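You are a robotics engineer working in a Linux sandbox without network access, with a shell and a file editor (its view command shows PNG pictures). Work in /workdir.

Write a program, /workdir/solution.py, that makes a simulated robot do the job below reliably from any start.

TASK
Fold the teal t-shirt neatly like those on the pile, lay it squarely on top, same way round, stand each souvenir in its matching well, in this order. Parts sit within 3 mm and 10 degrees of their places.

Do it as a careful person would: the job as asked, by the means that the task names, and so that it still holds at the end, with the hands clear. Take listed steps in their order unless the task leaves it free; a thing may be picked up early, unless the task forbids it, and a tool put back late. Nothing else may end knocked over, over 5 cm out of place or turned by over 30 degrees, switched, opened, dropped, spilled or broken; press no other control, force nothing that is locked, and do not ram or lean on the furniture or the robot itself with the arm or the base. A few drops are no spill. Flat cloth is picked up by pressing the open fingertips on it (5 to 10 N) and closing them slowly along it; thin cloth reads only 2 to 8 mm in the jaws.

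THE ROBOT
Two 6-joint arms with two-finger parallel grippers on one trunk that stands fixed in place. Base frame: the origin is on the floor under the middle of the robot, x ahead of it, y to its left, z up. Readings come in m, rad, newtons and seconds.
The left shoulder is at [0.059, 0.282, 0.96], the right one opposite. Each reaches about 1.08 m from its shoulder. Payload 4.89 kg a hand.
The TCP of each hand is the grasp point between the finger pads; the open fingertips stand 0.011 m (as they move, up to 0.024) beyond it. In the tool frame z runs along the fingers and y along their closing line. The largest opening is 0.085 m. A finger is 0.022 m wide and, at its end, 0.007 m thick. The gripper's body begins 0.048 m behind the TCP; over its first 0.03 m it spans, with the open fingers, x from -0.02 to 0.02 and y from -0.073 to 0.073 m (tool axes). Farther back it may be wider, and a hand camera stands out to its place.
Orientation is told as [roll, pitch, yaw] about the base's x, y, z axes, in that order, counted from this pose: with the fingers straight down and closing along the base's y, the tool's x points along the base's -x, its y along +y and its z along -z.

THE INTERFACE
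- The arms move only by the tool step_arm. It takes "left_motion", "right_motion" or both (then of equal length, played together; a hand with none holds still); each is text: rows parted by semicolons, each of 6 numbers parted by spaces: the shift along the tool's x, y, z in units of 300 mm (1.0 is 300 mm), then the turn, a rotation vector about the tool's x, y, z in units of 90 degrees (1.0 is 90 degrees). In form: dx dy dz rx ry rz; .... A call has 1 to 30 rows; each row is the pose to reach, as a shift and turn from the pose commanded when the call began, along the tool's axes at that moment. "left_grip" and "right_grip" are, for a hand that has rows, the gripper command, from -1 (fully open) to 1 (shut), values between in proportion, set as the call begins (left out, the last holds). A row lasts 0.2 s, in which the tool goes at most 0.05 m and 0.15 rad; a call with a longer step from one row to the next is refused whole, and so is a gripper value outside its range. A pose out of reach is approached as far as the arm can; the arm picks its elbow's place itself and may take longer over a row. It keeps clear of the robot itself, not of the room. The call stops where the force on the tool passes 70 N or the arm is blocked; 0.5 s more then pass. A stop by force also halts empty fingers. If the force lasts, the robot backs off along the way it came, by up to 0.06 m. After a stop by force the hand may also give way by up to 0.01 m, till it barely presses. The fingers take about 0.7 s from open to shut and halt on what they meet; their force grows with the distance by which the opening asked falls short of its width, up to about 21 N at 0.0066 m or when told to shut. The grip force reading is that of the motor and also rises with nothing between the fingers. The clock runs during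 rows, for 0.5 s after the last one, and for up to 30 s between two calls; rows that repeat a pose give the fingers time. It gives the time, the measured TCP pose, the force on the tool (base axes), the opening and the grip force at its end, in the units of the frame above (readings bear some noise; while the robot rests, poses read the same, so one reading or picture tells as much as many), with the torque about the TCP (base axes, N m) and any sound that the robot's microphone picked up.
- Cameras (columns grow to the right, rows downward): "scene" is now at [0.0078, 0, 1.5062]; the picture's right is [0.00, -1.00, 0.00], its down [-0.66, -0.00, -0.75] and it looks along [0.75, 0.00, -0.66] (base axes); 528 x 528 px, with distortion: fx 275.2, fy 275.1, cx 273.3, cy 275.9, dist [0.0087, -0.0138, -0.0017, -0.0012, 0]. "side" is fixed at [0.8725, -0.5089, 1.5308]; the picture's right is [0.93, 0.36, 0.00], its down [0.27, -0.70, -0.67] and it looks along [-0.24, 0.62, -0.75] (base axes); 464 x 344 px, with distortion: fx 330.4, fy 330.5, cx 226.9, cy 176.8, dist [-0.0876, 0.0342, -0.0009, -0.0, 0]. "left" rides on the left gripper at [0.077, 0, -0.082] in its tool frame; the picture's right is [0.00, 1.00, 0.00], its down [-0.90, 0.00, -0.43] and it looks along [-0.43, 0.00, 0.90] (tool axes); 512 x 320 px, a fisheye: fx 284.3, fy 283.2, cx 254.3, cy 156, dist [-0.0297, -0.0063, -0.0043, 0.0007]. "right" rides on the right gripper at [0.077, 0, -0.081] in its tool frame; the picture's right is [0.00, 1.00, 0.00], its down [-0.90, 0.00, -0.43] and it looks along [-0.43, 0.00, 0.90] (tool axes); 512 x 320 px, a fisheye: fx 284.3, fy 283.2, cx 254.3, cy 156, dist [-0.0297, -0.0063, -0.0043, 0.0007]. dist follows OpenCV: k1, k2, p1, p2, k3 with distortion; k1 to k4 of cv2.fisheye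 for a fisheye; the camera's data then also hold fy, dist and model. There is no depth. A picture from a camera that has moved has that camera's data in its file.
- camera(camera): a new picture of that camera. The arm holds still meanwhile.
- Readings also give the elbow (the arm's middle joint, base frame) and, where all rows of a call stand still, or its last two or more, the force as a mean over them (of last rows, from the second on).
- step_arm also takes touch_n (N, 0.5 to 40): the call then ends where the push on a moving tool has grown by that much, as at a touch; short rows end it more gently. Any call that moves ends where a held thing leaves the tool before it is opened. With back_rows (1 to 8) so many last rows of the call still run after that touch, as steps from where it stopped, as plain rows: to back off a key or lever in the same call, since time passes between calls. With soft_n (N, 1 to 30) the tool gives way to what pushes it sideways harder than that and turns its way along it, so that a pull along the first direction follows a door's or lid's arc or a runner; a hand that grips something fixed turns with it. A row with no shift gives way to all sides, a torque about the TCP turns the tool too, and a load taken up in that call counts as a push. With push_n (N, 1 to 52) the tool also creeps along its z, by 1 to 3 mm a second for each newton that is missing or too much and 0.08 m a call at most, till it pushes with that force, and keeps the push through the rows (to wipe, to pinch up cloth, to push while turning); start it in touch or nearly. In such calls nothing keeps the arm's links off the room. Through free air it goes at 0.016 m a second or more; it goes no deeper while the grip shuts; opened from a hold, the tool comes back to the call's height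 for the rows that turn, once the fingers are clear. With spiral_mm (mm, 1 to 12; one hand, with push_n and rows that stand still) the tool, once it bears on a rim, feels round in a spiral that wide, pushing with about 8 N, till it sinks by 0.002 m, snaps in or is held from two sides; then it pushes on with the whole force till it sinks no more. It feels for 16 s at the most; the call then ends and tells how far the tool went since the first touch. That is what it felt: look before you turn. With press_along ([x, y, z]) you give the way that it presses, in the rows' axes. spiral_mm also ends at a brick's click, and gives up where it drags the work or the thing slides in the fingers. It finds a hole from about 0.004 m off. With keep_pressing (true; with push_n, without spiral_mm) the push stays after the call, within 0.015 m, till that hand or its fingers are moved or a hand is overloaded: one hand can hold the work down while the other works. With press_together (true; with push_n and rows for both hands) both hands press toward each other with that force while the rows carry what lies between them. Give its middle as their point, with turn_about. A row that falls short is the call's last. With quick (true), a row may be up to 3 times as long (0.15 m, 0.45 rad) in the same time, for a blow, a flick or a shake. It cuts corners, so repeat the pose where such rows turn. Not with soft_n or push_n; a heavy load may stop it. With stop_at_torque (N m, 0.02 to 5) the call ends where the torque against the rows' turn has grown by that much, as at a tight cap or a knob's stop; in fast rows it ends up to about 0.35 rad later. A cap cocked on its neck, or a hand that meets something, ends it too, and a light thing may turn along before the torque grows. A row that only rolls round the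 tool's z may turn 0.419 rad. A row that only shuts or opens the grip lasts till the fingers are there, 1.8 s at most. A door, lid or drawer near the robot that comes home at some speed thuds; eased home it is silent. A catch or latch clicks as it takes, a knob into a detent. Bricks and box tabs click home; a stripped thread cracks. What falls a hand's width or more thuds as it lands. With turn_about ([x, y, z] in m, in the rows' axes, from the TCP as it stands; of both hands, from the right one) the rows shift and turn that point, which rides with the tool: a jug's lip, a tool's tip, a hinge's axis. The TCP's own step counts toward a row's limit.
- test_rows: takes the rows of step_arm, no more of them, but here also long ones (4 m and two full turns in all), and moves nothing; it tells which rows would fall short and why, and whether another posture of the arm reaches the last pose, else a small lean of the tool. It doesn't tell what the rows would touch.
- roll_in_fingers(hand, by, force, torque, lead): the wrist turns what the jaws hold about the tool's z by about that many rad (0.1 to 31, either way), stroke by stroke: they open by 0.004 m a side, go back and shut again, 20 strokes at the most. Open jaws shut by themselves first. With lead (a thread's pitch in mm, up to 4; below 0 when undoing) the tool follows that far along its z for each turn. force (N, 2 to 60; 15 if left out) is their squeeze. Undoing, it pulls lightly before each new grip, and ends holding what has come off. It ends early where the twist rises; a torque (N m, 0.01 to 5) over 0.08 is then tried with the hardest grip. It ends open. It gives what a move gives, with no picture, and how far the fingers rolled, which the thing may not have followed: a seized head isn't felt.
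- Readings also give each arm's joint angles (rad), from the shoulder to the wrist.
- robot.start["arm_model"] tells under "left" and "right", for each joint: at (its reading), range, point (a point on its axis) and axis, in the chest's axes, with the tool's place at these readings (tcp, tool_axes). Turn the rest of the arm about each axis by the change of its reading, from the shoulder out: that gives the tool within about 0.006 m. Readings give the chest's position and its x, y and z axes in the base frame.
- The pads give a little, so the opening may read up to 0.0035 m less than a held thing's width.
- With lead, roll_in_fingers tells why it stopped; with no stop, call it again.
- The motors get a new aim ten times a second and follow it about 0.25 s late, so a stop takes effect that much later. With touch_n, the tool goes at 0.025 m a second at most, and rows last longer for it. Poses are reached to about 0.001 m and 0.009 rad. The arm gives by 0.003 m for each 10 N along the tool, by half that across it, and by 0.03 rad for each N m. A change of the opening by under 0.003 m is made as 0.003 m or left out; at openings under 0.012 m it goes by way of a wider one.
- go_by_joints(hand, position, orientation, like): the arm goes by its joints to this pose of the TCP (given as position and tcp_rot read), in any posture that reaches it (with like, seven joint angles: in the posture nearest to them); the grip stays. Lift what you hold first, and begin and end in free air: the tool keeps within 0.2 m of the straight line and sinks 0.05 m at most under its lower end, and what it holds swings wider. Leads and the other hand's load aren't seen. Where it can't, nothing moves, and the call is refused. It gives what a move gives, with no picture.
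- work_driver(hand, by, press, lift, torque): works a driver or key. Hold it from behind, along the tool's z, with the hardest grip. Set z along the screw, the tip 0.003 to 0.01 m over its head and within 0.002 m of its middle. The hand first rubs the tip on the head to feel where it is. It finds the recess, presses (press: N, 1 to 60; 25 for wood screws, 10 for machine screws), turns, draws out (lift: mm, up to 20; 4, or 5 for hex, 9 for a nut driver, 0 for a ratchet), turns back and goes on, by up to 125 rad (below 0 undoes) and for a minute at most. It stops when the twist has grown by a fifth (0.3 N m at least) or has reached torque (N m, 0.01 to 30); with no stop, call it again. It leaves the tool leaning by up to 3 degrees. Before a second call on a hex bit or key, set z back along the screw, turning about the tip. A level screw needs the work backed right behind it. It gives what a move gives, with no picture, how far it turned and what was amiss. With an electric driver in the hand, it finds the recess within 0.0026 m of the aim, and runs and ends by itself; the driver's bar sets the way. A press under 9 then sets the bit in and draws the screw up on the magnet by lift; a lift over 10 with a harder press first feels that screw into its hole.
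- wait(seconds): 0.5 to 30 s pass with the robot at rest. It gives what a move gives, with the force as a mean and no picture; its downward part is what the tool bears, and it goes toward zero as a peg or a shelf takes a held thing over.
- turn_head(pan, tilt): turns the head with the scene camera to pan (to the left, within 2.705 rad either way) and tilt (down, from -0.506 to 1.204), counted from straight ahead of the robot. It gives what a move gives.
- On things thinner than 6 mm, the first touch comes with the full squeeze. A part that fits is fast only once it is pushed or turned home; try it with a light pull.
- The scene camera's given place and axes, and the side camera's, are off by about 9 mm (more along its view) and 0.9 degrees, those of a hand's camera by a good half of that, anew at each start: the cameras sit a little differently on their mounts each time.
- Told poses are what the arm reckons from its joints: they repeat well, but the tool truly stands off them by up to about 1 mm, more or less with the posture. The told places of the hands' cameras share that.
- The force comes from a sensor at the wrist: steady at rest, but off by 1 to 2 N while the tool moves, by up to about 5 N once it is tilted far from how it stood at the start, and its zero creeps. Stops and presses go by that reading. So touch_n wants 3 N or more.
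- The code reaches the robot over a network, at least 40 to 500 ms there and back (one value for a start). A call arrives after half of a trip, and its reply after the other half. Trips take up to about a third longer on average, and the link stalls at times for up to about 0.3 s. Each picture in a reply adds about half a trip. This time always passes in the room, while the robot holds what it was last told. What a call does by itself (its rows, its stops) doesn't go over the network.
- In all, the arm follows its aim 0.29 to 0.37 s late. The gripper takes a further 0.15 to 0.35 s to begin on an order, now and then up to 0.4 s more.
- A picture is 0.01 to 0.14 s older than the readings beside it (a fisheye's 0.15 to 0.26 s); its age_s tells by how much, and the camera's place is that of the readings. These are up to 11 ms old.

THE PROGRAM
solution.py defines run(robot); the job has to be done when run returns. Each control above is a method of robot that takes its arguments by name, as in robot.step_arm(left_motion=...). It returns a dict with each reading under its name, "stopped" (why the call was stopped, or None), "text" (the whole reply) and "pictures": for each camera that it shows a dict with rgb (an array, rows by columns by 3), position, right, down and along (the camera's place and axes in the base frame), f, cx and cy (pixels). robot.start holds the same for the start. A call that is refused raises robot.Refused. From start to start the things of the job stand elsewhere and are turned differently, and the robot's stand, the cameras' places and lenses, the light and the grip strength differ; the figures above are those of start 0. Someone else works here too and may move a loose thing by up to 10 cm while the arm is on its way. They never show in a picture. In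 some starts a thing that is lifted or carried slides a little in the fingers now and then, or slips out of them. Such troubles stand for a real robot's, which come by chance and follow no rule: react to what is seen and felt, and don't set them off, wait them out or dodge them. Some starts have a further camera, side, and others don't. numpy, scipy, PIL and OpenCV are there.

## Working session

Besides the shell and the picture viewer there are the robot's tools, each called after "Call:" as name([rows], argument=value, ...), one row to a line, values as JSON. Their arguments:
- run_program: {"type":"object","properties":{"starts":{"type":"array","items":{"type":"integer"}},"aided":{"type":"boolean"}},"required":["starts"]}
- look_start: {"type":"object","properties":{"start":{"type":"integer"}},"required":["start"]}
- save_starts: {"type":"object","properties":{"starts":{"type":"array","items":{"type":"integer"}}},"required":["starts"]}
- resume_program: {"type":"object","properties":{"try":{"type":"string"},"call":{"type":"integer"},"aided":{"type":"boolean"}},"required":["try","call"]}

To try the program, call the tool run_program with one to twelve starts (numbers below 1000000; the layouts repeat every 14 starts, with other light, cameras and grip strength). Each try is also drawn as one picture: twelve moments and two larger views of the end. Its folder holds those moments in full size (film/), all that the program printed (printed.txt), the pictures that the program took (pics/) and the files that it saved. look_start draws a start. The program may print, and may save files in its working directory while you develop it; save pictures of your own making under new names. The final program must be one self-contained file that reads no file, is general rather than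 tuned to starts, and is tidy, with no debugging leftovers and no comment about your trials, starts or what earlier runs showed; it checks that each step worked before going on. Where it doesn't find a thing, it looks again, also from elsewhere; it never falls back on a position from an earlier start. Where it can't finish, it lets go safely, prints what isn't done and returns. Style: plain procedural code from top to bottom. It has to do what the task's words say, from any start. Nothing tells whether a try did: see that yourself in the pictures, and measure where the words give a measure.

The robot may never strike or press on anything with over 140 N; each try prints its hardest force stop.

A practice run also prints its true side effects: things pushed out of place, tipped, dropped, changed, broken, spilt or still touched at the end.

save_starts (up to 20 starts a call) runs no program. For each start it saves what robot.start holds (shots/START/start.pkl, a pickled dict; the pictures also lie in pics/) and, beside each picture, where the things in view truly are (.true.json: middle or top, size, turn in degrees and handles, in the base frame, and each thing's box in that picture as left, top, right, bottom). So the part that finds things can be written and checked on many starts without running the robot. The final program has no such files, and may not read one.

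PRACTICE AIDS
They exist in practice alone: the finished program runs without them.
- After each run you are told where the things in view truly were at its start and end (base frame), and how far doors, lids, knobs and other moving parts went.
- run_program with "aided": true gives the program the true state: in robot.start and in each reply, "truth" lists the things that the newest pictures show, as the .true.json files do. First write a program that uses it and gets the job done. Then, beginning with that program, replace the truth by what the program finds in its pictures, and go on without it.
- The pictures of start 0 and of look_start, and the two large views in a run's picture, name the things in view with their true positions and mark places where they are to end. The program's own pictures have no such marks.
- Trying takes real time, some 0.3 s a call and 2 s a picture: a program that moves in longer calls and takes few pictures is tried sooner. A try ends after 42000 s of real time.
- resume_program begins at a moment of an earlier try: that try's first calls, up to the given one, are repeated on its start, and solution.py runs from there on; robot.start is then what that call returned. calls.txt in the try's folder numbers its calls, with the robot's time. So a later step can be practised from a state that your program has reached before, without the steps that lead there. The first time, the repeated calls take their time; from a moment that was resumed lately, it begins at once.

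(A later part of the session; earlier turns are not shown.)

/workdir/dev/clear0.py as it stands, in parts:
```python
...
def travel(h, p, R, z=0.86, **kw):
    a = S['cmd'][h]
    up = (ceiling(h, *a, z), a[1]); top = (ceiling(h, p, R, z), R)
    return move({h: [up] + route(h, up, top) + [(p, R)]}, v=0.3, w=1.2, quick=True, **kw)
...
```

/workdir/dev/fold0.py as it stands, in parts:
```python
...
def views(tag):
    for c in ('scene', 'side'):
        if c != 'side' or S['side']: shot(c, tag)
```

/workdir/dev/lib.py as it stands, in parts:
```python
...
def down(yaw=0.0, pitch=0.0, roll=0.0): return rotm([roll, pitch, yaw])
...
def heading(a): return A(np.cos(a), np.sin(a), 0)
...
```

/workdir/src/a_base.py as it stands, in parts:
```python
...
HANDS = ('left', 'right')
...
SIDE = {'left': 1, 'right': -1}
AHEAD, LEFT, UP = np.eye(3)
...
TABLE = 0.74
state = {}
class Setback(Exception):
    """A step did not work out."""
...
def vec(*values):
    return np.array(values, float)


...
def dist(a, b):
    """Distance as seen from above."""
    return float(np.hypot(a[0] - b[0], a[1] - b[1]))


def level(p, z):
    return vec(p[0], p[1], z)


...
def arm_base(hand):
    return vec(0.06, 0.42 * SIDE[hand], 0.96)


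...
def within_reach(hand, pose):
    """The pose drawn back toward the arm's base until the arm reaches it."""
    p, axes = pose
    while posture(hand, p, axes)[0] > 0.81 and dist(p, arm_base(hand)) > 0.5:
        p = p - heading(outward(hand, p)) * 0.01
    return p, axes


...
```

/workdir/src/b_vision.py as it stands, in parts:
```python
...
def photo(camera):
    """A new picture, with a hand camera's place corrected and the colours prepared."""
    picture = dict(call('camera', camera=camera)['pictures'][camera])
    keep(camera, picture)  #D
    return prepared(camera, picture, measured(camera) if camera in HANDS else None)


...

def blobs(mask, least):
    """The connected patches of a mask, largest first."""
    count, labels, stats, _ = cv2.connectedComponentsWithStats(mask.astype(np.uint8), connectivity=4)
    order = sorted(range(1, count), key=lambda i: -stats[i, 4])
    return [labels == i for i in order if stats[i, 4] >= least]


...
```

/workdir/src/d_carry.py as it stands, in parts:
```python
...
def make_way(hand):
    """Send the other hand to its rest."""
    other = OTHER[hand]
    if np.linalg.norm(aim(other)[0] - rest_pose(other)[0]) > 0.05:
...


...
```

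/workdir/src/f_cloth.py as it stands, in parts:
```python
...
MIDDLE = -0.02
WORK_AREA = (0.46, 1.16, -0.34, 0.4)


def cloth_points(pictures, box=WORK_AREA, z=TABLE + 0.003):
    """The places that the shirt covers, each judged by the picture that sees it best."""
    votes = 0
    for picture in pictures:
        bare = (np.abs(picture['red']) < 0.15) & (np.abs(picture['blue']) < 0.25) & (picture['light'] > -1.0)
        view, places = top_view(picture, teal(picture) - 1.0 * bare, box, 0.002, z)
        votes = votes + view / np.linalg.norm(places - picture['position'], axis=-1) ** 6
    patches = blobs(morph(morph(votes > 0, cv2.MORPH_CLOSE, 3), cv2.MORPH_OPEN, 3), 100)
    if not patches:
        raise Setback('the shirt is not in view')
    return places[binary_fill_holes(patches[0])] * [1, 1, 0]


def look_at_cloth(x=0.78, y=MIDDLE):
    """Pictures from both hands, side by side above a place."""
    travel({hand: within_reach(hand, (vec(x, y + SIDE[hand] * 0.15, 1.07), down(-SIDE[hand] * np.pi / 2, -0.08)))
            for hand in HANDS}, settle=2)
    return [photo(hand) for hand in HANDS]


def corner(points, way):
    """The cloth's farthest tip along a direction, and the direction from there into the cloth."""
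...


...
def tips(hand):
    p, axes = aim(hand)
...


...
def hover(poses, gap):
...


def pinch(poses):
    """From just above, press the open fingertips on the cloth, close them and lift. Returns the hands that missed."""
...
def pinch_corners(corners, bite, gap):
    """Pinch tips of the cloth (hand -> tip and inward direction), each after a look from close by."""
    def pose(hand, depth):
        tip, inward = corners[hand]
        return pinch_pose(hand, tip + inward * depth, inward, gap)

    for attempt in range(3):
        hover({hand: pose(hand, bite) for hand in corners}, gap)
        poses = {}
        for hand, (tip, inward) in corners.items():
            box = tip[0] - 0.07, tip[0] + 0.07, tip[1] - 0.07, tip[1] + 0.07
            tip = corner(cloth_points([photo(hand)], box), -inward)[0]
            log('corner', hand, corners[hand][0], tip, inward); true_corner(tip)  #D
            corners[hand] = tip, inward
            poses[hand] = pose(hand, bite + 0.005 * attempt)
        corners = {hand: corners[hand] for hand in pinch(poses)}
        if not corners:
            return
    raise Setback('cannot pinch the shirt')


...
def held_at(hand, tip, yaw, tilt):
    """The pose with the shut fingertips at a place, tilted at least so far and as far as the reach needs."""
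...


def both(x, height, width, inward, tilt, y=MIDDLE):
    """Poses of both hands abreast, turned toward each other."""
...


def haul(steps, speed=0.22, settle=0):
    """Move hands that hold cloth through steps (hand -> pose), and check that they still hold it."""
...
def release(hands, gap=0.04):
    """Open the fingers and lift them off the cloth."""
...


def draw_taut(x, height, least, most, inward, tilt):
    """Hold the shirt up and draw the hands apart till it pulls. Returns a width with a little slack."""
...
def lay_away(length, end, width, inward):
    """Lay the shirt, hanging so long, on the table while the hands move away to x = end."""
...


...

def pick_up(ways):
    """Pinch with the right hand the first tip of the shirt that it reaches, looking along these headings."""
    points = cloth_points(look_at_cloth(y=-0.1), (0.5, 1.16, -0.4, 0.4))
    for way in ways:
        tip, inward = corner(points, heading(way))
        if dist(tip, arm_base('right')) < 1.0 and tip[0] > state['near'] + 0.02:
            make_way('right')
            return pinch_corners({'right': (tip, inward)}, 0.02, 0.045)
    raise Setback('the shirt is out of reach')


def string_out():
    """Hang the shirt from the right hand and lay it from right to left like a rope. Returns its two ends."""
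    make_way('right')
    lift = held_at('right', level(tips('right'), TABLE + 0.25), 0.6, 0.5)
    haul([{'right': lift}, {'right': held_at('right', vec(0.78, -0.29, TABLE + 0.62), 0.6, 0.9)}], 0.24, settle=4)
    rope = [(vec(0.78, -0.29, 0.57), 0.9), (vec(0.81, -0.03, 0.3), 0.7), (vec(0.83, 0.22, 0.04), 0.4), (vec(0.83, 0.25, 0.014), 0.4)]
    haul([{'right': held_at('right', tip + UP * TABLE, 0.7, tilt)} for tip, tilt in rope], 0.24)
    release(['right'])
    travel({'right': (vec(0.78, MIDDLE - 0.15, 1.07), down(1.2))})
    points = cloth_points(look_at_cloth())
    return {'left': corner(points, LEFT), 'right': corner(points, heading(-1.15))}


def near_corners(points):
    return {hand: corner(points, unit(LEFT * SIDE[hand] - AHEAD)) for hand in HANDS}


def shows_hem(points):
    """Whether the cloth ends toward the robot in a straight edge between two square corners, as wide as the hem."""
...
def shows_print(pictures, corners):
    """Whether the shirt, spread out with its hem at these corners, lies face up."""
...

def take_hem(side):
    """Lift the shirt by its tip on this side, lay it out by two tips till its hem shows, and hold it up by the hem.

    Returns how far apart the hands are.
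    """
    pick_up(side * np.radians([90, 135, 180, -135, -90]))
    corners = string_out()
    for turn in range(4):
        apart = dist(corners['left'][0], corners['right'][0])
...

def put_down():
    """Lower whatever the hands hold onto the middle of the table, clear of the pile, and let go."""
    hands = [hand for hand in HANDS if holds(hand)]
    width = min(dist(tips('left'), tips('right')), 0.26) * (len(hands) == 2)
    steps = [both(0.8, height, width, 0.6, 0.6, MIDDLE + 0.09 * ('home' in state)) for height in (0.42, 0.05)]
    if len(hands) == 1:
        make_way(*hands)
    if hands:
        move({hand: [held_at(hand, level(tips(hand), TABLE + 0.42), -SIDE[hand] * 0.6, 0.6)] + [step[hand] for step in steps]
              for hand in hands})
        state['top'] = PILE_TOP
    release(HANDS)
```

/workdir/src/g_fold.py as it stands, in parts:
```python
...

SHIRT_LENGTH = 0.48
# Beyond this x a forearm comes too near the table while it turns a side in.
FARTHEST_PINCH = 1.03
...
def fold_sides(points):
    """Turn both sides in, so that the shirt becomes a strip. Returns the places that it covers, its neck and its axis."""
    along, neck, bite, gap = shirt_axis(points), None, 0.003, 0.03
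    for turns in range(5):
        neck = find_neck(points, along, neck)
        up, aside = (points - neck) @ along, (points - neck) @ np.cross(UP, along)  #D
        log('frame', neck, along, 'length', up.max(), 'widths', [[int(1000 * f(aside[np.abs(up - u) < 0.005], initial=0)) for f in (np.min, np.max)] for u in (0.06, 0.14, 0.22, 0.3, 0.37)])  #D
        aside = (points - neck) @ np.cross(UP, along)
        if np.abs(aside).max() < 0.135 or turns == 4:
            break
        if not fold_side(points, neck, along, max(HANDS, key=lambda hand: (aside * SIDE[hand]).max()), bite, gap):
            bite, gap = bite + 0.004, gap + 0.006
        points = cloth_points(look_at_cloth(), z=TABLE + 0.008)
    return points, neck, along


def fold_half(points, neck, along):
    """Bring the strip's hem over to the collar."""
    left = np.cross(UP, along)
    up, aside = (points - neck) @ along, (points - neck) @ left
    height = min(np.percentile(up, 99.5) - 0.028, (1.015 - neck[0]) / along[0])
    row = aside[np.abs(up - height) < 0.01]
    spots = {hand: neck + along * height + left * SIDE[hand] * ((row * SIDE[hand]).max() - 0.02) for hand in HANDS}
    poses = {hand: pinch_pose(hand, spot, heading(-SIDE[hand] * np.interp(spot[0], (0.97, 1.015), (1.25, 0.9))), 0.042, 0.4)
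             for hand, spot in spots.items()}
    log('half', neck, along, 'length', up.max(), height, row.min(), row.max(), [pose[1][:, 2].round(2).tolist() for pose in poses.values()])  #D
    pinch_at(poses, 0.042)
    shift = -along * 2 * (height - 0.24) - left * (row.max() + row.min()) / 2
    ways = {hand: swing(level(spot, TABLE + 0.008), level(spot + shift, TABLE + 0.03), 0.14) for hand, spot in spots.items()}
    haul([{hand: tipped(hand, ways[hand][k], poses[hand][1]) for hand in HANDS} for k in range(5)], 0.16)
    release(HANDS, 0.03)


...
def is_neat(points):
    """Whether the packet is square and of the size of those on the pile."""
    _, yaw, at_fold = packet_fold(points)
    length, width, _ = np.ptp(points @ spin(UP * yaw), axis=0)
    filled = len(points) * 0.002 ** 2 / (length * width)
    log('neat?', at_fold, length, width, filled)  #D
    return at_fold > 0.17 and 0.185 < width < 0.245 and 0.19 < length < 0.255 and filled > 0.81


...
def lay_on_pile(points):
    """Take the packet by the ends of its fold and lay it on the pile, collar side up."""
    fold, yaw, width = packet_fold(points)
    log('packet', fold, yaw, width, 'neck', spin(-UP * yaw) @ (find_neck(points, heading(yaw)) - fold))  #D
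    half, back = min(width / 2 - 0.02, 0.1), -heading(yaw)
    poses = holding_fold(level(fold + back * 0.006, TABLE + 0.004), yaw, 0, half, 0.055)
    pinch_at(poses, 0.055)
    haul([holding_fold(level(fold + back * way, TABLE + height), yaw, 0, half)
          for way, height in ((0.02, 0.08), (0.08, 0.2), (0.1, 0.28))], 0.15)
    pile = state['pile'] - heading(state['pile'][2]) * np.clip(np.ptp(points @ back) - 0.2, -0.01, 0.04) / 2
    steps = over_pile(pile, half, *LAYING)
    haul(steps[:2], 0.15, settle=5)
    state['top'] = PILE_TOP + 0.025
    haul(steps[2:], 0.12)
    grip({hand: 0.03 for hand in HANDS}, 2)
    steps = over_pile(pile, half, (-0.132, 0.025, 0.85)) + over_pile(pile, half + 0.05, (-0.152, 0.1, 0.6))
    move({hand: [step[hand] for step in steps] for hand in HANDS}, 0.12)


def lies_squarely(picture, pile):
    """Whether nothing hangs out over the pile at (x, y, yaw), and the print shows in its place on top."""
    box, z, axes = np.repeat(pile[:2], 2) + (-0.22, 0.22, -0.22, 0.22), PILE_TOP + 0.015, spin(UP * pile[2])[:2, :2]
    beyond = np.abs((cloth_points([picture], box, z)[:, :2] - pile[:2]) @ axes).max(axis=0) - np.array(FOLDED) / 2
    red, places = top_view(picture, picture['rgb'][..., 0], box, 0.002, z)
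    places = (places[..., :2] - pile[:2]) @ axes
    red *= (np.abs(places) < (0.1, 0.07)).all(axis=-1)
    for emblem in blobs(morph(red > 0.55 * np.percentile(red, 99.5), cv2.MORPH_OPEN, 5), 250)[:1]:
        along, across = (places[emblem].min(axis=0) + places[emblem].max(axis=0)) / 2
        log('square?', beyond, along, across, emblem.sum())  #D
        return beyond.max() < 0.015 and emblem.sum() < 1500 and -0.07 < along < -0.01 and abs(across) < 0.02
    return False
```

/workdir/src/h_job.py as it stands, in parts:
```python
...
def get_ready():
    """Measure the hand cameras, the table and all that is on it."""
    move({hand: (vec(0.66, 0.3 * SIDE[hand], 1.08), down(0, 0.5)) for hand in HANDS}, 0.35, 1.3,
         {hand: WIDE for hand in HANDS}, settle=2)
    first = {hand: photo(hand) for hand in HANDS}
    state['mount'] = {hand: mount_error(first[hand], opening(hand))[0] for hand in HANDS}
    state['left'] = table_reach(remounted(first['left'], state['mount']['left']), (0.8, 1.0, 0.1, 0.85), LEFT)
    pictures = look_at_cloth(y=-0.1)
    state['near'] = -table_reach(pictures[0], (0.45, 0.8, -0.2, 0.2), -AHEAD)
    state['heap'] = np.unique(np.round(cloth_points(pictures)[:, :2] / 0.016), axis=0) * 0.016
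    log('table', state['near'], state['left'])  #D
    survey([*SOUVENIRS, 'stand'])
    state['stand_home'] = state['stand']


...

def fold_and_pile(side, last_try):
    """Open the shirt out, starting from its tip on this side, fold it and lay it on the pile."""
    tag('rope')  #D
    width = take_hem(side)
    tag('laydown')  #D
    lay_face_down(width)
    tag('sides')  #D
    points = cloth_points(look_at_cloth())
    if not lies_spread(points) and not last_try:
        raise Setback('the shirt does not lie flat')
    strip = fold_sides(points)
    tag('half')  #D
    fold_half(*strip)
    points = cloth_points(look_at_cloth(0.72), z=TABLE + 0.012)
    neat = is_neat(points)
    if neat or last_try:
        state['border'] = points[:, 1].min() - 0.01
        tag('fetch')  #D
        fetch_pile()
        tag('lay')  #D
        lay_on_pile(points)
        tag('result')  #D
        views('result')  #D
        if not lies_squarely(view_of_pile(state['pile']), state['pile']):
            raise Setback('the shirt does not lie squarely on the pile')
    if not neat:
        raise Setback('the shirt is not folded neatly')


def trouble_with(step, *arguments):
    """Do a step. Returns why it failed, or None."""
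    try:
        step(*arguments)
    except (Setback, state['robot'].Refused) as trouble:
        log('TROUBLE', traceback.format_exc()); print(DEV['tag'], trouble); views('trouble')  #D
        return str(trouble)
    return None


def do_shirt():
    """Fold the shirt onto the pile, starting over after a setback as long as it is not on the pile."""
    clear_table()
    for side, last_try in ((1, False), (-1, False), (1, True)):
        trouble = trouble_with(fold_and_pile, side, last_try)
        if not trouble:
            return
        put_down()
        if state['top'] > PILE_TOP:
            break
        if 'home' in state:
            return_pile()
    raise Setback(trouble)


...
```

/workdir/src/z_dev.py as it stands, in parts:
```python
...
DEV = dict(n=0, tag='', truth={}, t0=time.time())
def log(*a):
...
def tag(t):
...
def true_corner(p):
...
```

View /workdir/v/a.png

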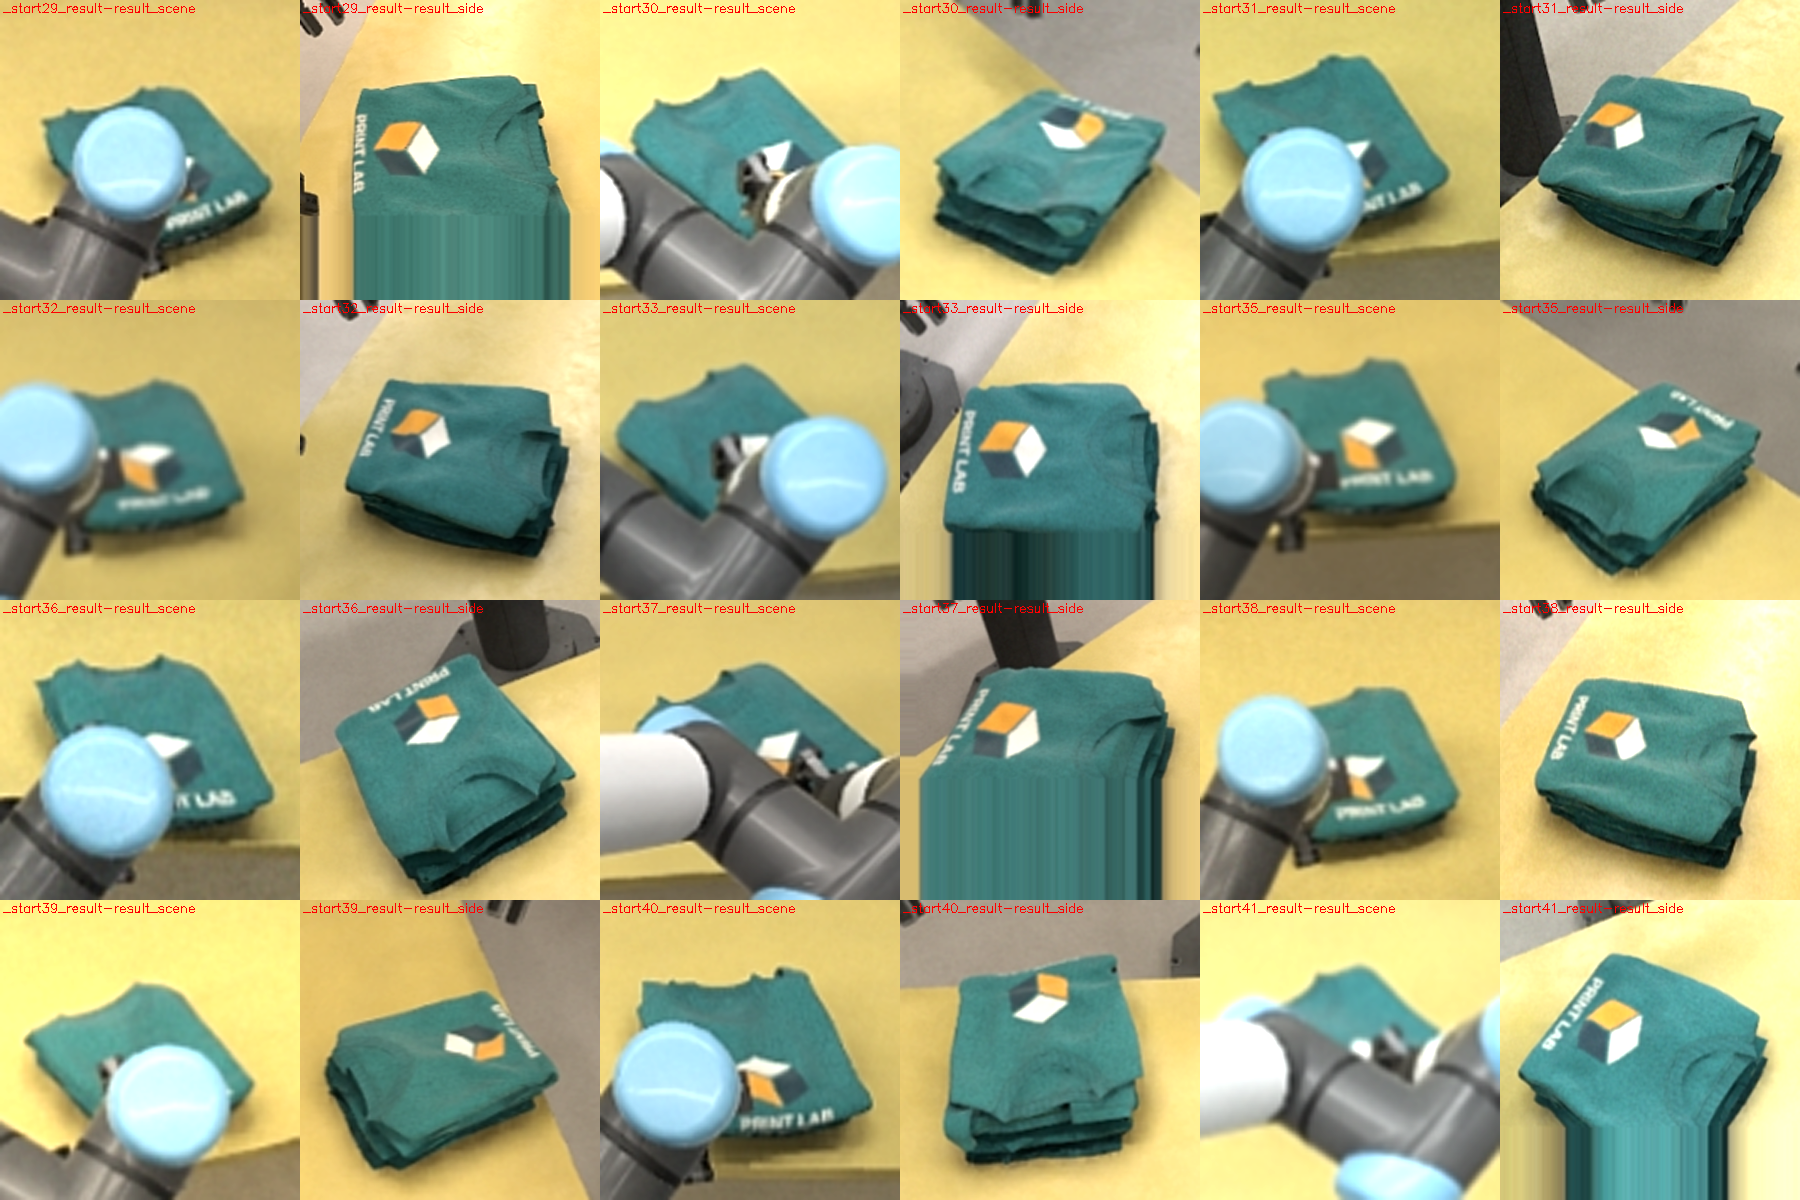

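```bash
cd /workdir && python3 - <<'E'
def sub(f,a,b):
    s=open(f).read(); assert s.count(a)==1,(f,a,s.count(a)); open(f,'w').write(s.replace(a,b))
f='src/f_cloth.py'
sub(f,'''    if not patches:
        raise Setback('the shirt is not in view')
    return places[binary_fill_holes(patches[0])] * [1, 1, 0]


def look_at_cloth(x=0.78, y=MIDDLE):
    """Pictures from both hands, side by side above a place."""
    travel({hand: within_reach(hand, (vec(x, y + SIDE[hand] * 0.15, 1.07), down(-SIDE[hand] * np.pi / 2, -0.08)))
            for hand in HANDS}, settle=2)
    return [photo(hand) for hand in HANDS]
''','''    return places[binary_fill_holes(patches[0])] * [1, 1, 0] if patches else np.zeros((0, 3))


def find_shirt(x=0.78, y=MIDDLE, box=WORK_AREA, z=TABLE + 0.003):
    """Look with both hands from above a place, or else from either side of it. Returns the shirt's places and the pictures."""
    for middle in (y, y + 0.15, y - 0.15):
        travel({hand: within_reach(hand, (vec(x, middle + SIDE[hand] * 0.15, 1.07), down(-SIDE[hand] * np.pi / 2, -0.08)))
                for hand in HANDS}, settle=2)
        pictures = [photo(hand) for hand in HANDS]
        points = cloth_points(pictures, box, z)
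        if len(points):
            return points, pictures
    raise Setback('cannot find the shirt')
''')
sub(f,"WORK_AREA = (0.46, 1.16, -0.34, 0.4)\n","WORK_AREA, HEAP_AREA = (0.46, 1.16, -0.34, 0.4), (0.5, 1.16, -0.4, 0.4)\n")
sub(f,'''    for attempt in range(3):
        hover({hand: pose(hand, bite) for hand in corners}, gap)
        poses = {}
        for hand, (tip, inward) in corners.items():
            box = tip[0] - 0.07, tip[0] + 0.07, tip[1] - 0.07, tip[1] + 0.07
            tip = corner(cloth_points([photo(hand)], box), -inward)[0]
            log('corner', hand, corners[hand][0], tip, inward); true_corner(tip)  #D
            corners[hand] = tip, inward
            poses[hand] = pose(hand, bite + 0.005 * attempt)
        corners = {hand: corners[hand] for hand in pinch(poses)}
        if not corners:
            return
    raise Setback('cannot pinch the shirt')
''','''    corners, misses = dict(corners), 0
    for _ in range(4):
        hover({hand: pose(hand, bite) for hand in corners}, gap)
        moved = False
        for hand, (tip, inward) in corners.items():
            points = cloth_points([photo(hand)], square_round(tip, 0.07))
            if not len(points):
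                raise Setback('the shirt is no longer where it was')
            corners[hand] = corner(points, -inward)[0], inward
            moved |= dist(corners[hand][0], tip) > 0.04
            log('corner', hand, tip, corners[hand][0], inward); true_corner(corners[hand][0])  #D
        if not moved:
            missed = pinch({hand: pose(hand, bite + 0.005 * misses) for hand in corners})
            if not missed:
                return
            corners, misses = {hand: corners[hand] for hand in missed}, misses + 1
    raise Setback('cannot pinch the shirt')
''')
s=open(f).read(); i=s.index('def pick_up('); j=s.index('def near_corners(')
s=s[:i]+'''def pick_up(side):
    """Pinch with the right hand the shirt's outermost tip on this side, or else another one that it reaches."""
    points, _ = find_shirt(y=-0.1, box=HEAP_AREA)
    for way in side * np.radians([90, 135, 180, -135, -90]):
        tip, inward = corner(points, heading(way))
        if dist(tip, arm_base('right')) < 1.0 and tip[0] > state['near'] + 0.02:
            make_way('right')
            pinch_corners({'right': (tip, inward)}, 0.02, 0.045)
            return
    raise Setback('the shirt is out of reach')


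def string_out(side):
    """Hang the shirt up by its tip on this side and lay it from right to left like a rope. Returns its two ends."""
    pick_up(side)
    lift = held_at('right', level(tips('right'), TABLE + 0.25), 0.6, 0.5)
    haul([{'right': lift}, {'right': held_at('right', vec(0.78, -0.29, TABLE + 0.62), 0.6, 0.9)}], 0.24, settle=4)
    rope = [(vec(0.78, -0.29, 0.57), 0.9), (vec(0.81, -0.03, 0.3), 0.7), (vec(0.83, 0.22, 0.04), 0.4), (vec(0.83, 0.25, 0.014), 0.4)]
    haul([{'right': held_at('right', tip + UP * TABLE, 0.7, tilt)} for tip, tilt in rope], 0.24)
    release(['right'])
    travel({'right': (vec(0.78, MIDDLE - 0.15, 1.07), down(1.2))})
    points, _ = find_shirt()
    return {'left': corner(points, LEFT), 'right': corner(points, heading(-1.15))}


'''+s[j:]
i=s.index('def take_hem('); j=s.index('def put_down(')
s=s[:i]+'''def spread_out():
    """Lay the shirt out by two tips, again and again, till it lies face up with its hem toward the robot.

    Returns the corners of the hem.
    """
    corners = string_out(SIDE['left'])
    for turn in range(5):
        apart = dist(corners['left'][0], corners['right'][0])
        log('tips', apart)  #D
        pinch_corners(corners, 0.009, 0.034)
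        width = draw_taut(0.78, 0.39, min(apart, 0.53) - 0.03, 0.58, 1.0, 0.5)
        if width < 0.42:
            break
        DEV['tag'] = 'spread'  #D
        lay_away(0.35, state['near'] + 0.41, width, 0.6)
        release(HANDS)
        points, pictures = find_shirt()
        corners = near_corners(points)
        if not shows_hem(points):
            # The next tips are the two outermost ones or, in turn, a near corner and the tip across from it.
            nearer = max(HANDS, key=lambda hand: (corners[hand][0] - LEFT * MIDDLE) @ (LEFT * SIDE[hand] - AHEAD))
            corners.update({hand: corner(points, LEFT * SIDE[hand]) for hand in HANDS if hand != nearer or turn % 2 == 0})
        elif shows_print(pictures, corners):
            return corners
        else:
            # Strung out by its other sleeve, it comes to lie the other way up.
            corners = string_out(SIDE['right'])
    raise Setback('the shirt stays tangled')


def take_hem(corners):
    """Hold the shirt up by the corners of its hem. Returns how far apart the hands are."""
    apart = dist(corners['left'][0], corners['right'][0])
    DEV['tag'] = 'hem'  #D
    pinch_corners(corners, 0.005, 0.03)
    haul([both(0.76, 0.25, apart - 0.035, 0.7, 0.4)])
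    return draw_taut(0.7, 0.53, apart - 0.035, 0.36, 0.7, 0.7)


'''+s[j:]
open(f,'w').write(s)
sub('src/b_vision.py','def blobs(','''def square_round(p, half):
    """The box (x0, x1, y0, y1) round a place."""
    return p[0] - half, p[0] + half, p[1] - half, p[1] + half


def blobs(''')
f='src/g_fold.py'
sub(f,"points = cloth_points(look_at_cloth(), z=TABLE + 0.008)","points, _ = find_shirt(z=TABLE + 0.008)")
sub(f,"(height - 0.24)","(height - FOLD_LINE)")
sub(f,"SHIRT_LENGTH = 0.48\n","# From the neck to the hem, and to the cross fold, which leaves the hem's half a little shorter so that it stays hidden.\nSHIRT_LENGTH, FOLD_LINE = 0.48, 0.247\n")
sub(f,"np.clip(np.ptp(points @ back) - 0.2, -0.01, 0.04) / 2","np.clip(np.ptp(points @ back) - 0.206, -0.01, 0.04) / 2")
sub(f,"np.repeat(pile[:2], 2) + (-0.22, 0.22, -0.22, 0.22)","square_round(pile, 0.22)")
sub(f,"0.19 < length < 0.255","0.19 < length < 0.26")
f='src/h_job.py'
sub(f,'''    pictures = look_at_cloth(y=-0.1)
''','''    points, pictures = find_shirt(y=-0.1)
''')
sub(f,"np.round(cloth_points(pictures)[:, :2] / 0.016)","np.round(points[:, :2] / 0.016)")
sub(f,'''def fold_and_pile(side, last_try):
    """Open the shirt out, starting from its tip on this side, fold it and lay it on the pile."""
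    tag('rope')  #D
    width = take_hem(side)
''','''def fold_and_pile(last_try):
    """Open the shirt out, fold it and lay it on the pile. On the last try it goes there even if it is not neat."""
    tag('rope')  #D
    width = take_hem(spread_out())
''')
sub(f,"points = cloth_points(look_at_cloth())","points, _ = find_shirt()")
sub(f,"points = cloth_points(look_at_cloth(0.72), z=TABLE + 0.012)","points, _ = find_shirt(x=0.72, z=TABLE + 0.012)")
sub(f,'''    for side, last_try in ((1, False), (-1, False), (1, True)):
        trouble = trouble_with(fold_and_pile, side, last_try)''','''    for last_try in (False, False, True):
        trouble = trouble_with(fold_and_pile, last_try)''')
sub(f,'''    except (Setback, state['robot'].Refused) as trouble:
        log('TROUBLE', traceback.format_exc()); print(DEV['tag'], trouble); views('trouble')  #D
        return str(trouble)
''','''    except (Setback, state['robot'].Refused) as trouble:
        log('TROUBLE', traceback.format_exc()); print(DEV['tag'], trouble); views('trouble')  #D
        return str(trouble)
    except (ValueError, IndexError):
        log('TROUBLE', traceback.format_exc()); print(DEV['tag'], 'value error'); views('trouble')  #D
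        return 'what the cameras show cannot be measured'
''')
E
cat > dev/final.sh <<'E'
#!/bin/bash
# final build: no dev lines, no hooks
cd /workdir; cat src/[a-y]_*.py | grep -v '#D$' | python3 -c "
import sys,re
s=sys.stdin.read(); s=re.sub(r'\n+(# -{20,})',r'\n\n\n\1',s); s=re.sub(r'\n{4,}','\n\n\n',s); sys.stdout.write(s.rstrip()+'\n')" > ${1:-solution.py}
python3 -c "import ast;ast.parse(open('${1:-solution.py}').read())"
E
bash dev/final.sh /tmp/final.py; wc -l /tmp/final.py; grep -nE "DEV|log\(|tag\(|views\(|look_at_cloth|inspect|compare\(" /tmp/final.py; python3 - <<'E'
import ast,re
s=open('/tmp/final.py').read(); t=ast.parse(s)
names=[n.name for n in t.body if isinstance(n,ast.FunctionDef)]+[x.id for n in t.body if isinstance(n,ast.Assign) for tt in n.targets for x in ast.walk(tt) if isinstance(x,ast.Name)]
used=[n.id for n in ast.walk(t) if isinstance(n,ast.Name) and isinstance(n.ctx,ast.Load)]
print('unused',[n for n in names if n not in used]); print('dups',[n for n in set(names) if names.count(n)>1])
import builtins
for fn in t.body:
    if isinstance(fn,ast.FunctionDef):
        st={n.id for n in ast.walk(fn) if isinstance(n,ast.Name) and isinstance(n.ctx,ast.Store)}|{a.arg for n in ast.walk(fn) if isinstance(n,ast.arguments) for a in n.args+([n.vararg] if n.vararg else [])+([n.kwarg] if n.kwarg else [])}|{n.name for n in ast.walk(fn) if isinstance(n,(ast.FunctionDef,ast.ExceptHandler)) and n is not fn and n.name}
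        ld={n.id for n in ast.walk(fn) if isinstance(n,ast.Name) and isinstance(n.ctx,ast.Load)}
        if st-ld-{'_'}: print(fn.name,'unused locals',st-ld-{'_'})
        und=ld-st-set(names)-set(dir(builtins))-{'np','cv2','product','Rotation','binary_fill_holes','Setback'}
        if und: print(fn.name,'UNDEFINED',und)
        if st&set(names): print(fn.name,'shadows',st&set(names))
print('long lines',sum(len(l)>120 for l in s.split('\n')),max(len(l) for l in s.split('\n')))
print('no doc',[n.name for n in t.body if isinstance(n,ast.FunctionDef) and not ast.get_docstring(n)])
E
python3 -m black --version; python3 -m autopep8 --version; python3 -m yapf --version
```

```text
1730 /tmp/final.py
246:    logs = np.log(cv2.GaussianBlur(picture['rgb'].astype(np.float32), (0, 0), 0.8) + 6)
595:        middle, *lip = sample(np.log(picture['rgb'][..., 0] + 6.0), project(picture, rings)).reshape(3, -1).mean(axis=1)
unused ['run']
dups []
tip_depth shadows {'opening'}
tips_at shadows {'opening'}
posture shadows {'swing'}
long lines 39 141
no doc ['vec', 'unit', 'level', 'heading', 'bearing', 'wrap', 'spin', 'angle_between', 'blend', 'arm_base', 'outward', 'reachable', 'call', 'measured', 'opening', 'force', 'grip', 'rest_pose', 'prepared', 'morph', 'at_border', 'pixels_of', 'block', 'turned', 'middle_of', 'holding', 'holds', 'tips', 'hover', 'near_corners', 'run']
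python3.13: No module named black
python3.13: No module named autopep8
python3.13: No module named yapf
```

```bash
cd /workdir && grep -nE '.{121,}' src/[a-y]_*.py | grep -v '#D$'
```

```text
src/c_things.py:75:            where, on_edge = edge_fit(picture['light'], rims(names), where, vec(*where[:2], where[2] if names[1:] else guess[2]),
src/c_things.py:105:    return (r < 0.72 * g - 1) & (r < 0.66 * b + 3) & (b > 0.72 * g) & (picture['blue'] < 0.62 - 0.1 * picture['red']) & (g > 14)
src/c_things.py:176:    return level(spot['where'], spot['floor'] + resting(name, spot['rest'])[1]), spin(UP * spot['where'][2]) @ spot['rest']
src/c_things.py:204:                fit = dict(where=vec(*where), rest=rest, floor=floor, misfit=misfit + 0.0003 * ((rest is UPRIGHT) != was_upright))
src/c_things.py:209:    best, may_lean = min(fits, key=lambda fit: fit['misfit'], default=None), name in state and state[name]['floor'] > TABLE
src/c_things.py:222:    fits = [fit_silhouette(picture, patch, shape, STAND_TOP - WELL_DEPTH, [well[2]]) for patch in patches_of(picture, name)]
src/d_carry.py:119:    return SIDE[hand] * p[1] > -0.2 and axes[2, 2] < -0.55 and reachable(hand, p, axes) and reachable(hand, p + UP * rise, axes)
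src/d_carry.py:160:    direct = now['rest'] is UPRIGHT and now['floor'] == TABLE and (now['where'][0] < 0.96 or not any('well' in spot for spot in spots))
src/d_carry.py:337:        yaws = sorted(well[2] + np.arange(count) * 2 * np.pi / count, key=lambda a: abs(wrap(a - state[name]['where'][2])))
src/d_carry.py:338:        carry(name, [dict(where=vec(*well[:2], yaw), rest=UPRIGHT, floor=STAND_TOP - WELL_DEPTH, well=True) for yaw in yaws])
src/d_carry.py:407:        names = [name for name in SOUVENIRS if in_the_way(state[name]['where'], 0) or state[name]['rest'] is not UPRIGHT]
src/d_carry.py:410:        name = max(names, key=lambda n: room(level(state[n]['where'], TABLE + 0.02)[None], obstacles(n) + [0, 0, 0, 0, 0, 1]))
src/d_carry.py:412:        spots = [spot for x in xs for spot in free_spots(name, [x], ys, (x, border)) if not in_the_way(spot['where'], 0.01)]
src/e_pile.py:19:        printed = 1 - sample(cloth, project(picture, placed(np.stack([along, across, 0 * along], -1), where, top - 0.01)))
src/e_pile.py:66:    way = np.cumsum([here] + [(heading(facing + slant + turn * (k + 0.5) / 6) * length + UP * turn) / 6 for k in range(6)], axis=0)
src/e_pile.py:73:                   - ahead * (half + back + 0.011) + np.cross(UP, ahead) * np.clip(aside, gap / 2 - 0.098, 0.098 - gap / 2))
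src/e_pile.py:74:            poses.append(tips_at(tip, spin(ahead * roll * side) @ down(bearing(ahead) + flip, lean * np.cos(flip)), gap))
src/e_pile.py:75:        if all(reachable('right', *pose, 0.808) for pose in poses) and np.ptp([posture('right', *pose)[3] for pose in poses]) < 3:
src/e_pile.py:93:    travel({'right': tipped('right', poses[0][0] + poses[0][1][:, 2] * tip_depth(0) + UP * 0.09, poses[0][1])}, 0.87, {'right': gap})
src/f_cloth.py:20:    """Look with both hands from above a place, or else from either side of it. Returns the shirt's places and the pictures."""
src/f_cloth.py:22:        travel({hand: within_reach(hand, (vec(x, middle + SIDE[hand] * 0.15, 1.07), down(-SIDE[hand] * np.pi / 2, -0.08)))
src/f_cloth.py:68:    move({hand: [(p + UP * z, axes) for z in (0.012, 0.004, -0.0007)] for hand, (p, axes) in poses.items()}, 0.15, settle=1)
src/f_cloth.py:137:    return {hand: held_at(hand, vec(x, y + SIDE[hand] * width / 2, TABLE + height), -SIDE[hand] * inward, tilt) for hand in HANDS}
src/f_cloth.py:168:    haul([both(start + length * share, length * (1 - share) + 0.03, width, inward, 0.6 - 0.3 * share) for share in (0, 0.5, 0.8, 1)]
src/f_cloth.py:191:    rope = [(vec(0.78, -0.29, 0.57), 0.9), (vec(0.81, -0.03, 0.3), 0.7), (vec(0.83, 0.22, 0.04), 0.4), (vec(0.83, 0.25, 0.014), 0.4)]
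src/f_cloth.py:250:            corners.update({hand: corner(points, LEFT * SIDE[hand]) for hand in HANDS if hand != nearer or turn % 2 == 0})
src/f_cloth.py:276:        move({hand: [held_at(hand, level(tips(hand), TABLE + 0.42), -SIDE[hand] * 0.6, 0.6)] + [step[hand] for step in steps]
src/g_fold.py:19:    """Draw the shirt, held by its hem, over the table's edge, so that it lies on its face with the collar toward the robot."""
src/g_fold.py:29:    """The middle between the neck's two peaks, near its last place, at the end of the cloth from which `along` leads away."""
src/g_fold.py:60:    hover({hand: (p + (UP * 0.035 - outwards * 0.18) * (SIDE[hand] != side), axes) for hand, (p, axes) in poses.items()}, gap)
src/g_fold.py:68:                step[hand] = tipped(hand, tip, spin(np.cross(UP, outwards) * 0.25 * share * (SIDE[hand] == side)) @ poses[hand][1])
src/g_fold.py:84:        height = min(up[out > out[up > up.max() - 0.08].max() - 0.04].max() - 0.035, (FARTHEST_PINCH - neck[0]) / along[0])
src/g_fold.py:105:    """Turn both sides in, so that the shirt becomes a strip. Returns the places that it covers, its neck and its axis."""
src/g_fold.py:127:    poses = {hand: pinch_pose(hand, spot, heading(-SIDE[hand] * np.interp(spot[0], (0.97, 1.015), (1.25, 0.9))), 0.042, 0.4)
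src/g_fold.py:132:    ways = {hand: swing(level(spot, TABLE + 0.008), level(spot + shift, TABLE + 0.03), 0.14) for hand, spot in spots.items()}
src/g_fold.py:140:    edge = np.array([(y, points[np.abs(points[:, 1] - y) < 0.003, 0].max()) for y in middle + np.linspace(-0.07, 0.07, 15)])
src/g_fold.py:159:    return {hand: tips_at(middle + heading(yaw + np.pi / 2) * SIDE[hand] * half, turn @ down(-SIDE[hand] * np.pi / 2, 0.3), gap)
src/g_fold.py:165:    return [holding_fold(placed(vec(ahead, 0.005, height), pile, PILE_TOP), pile[2], tilt, half) for ahead, height, tilt in way]
src/g_fold.py:188:        goals = [goal for goal in goals if all(ready_for_packet(goal + slack) for slack in (vec(0.012, -0.01, 0), vec(-0.025, 0.008, 0.13)))]
```

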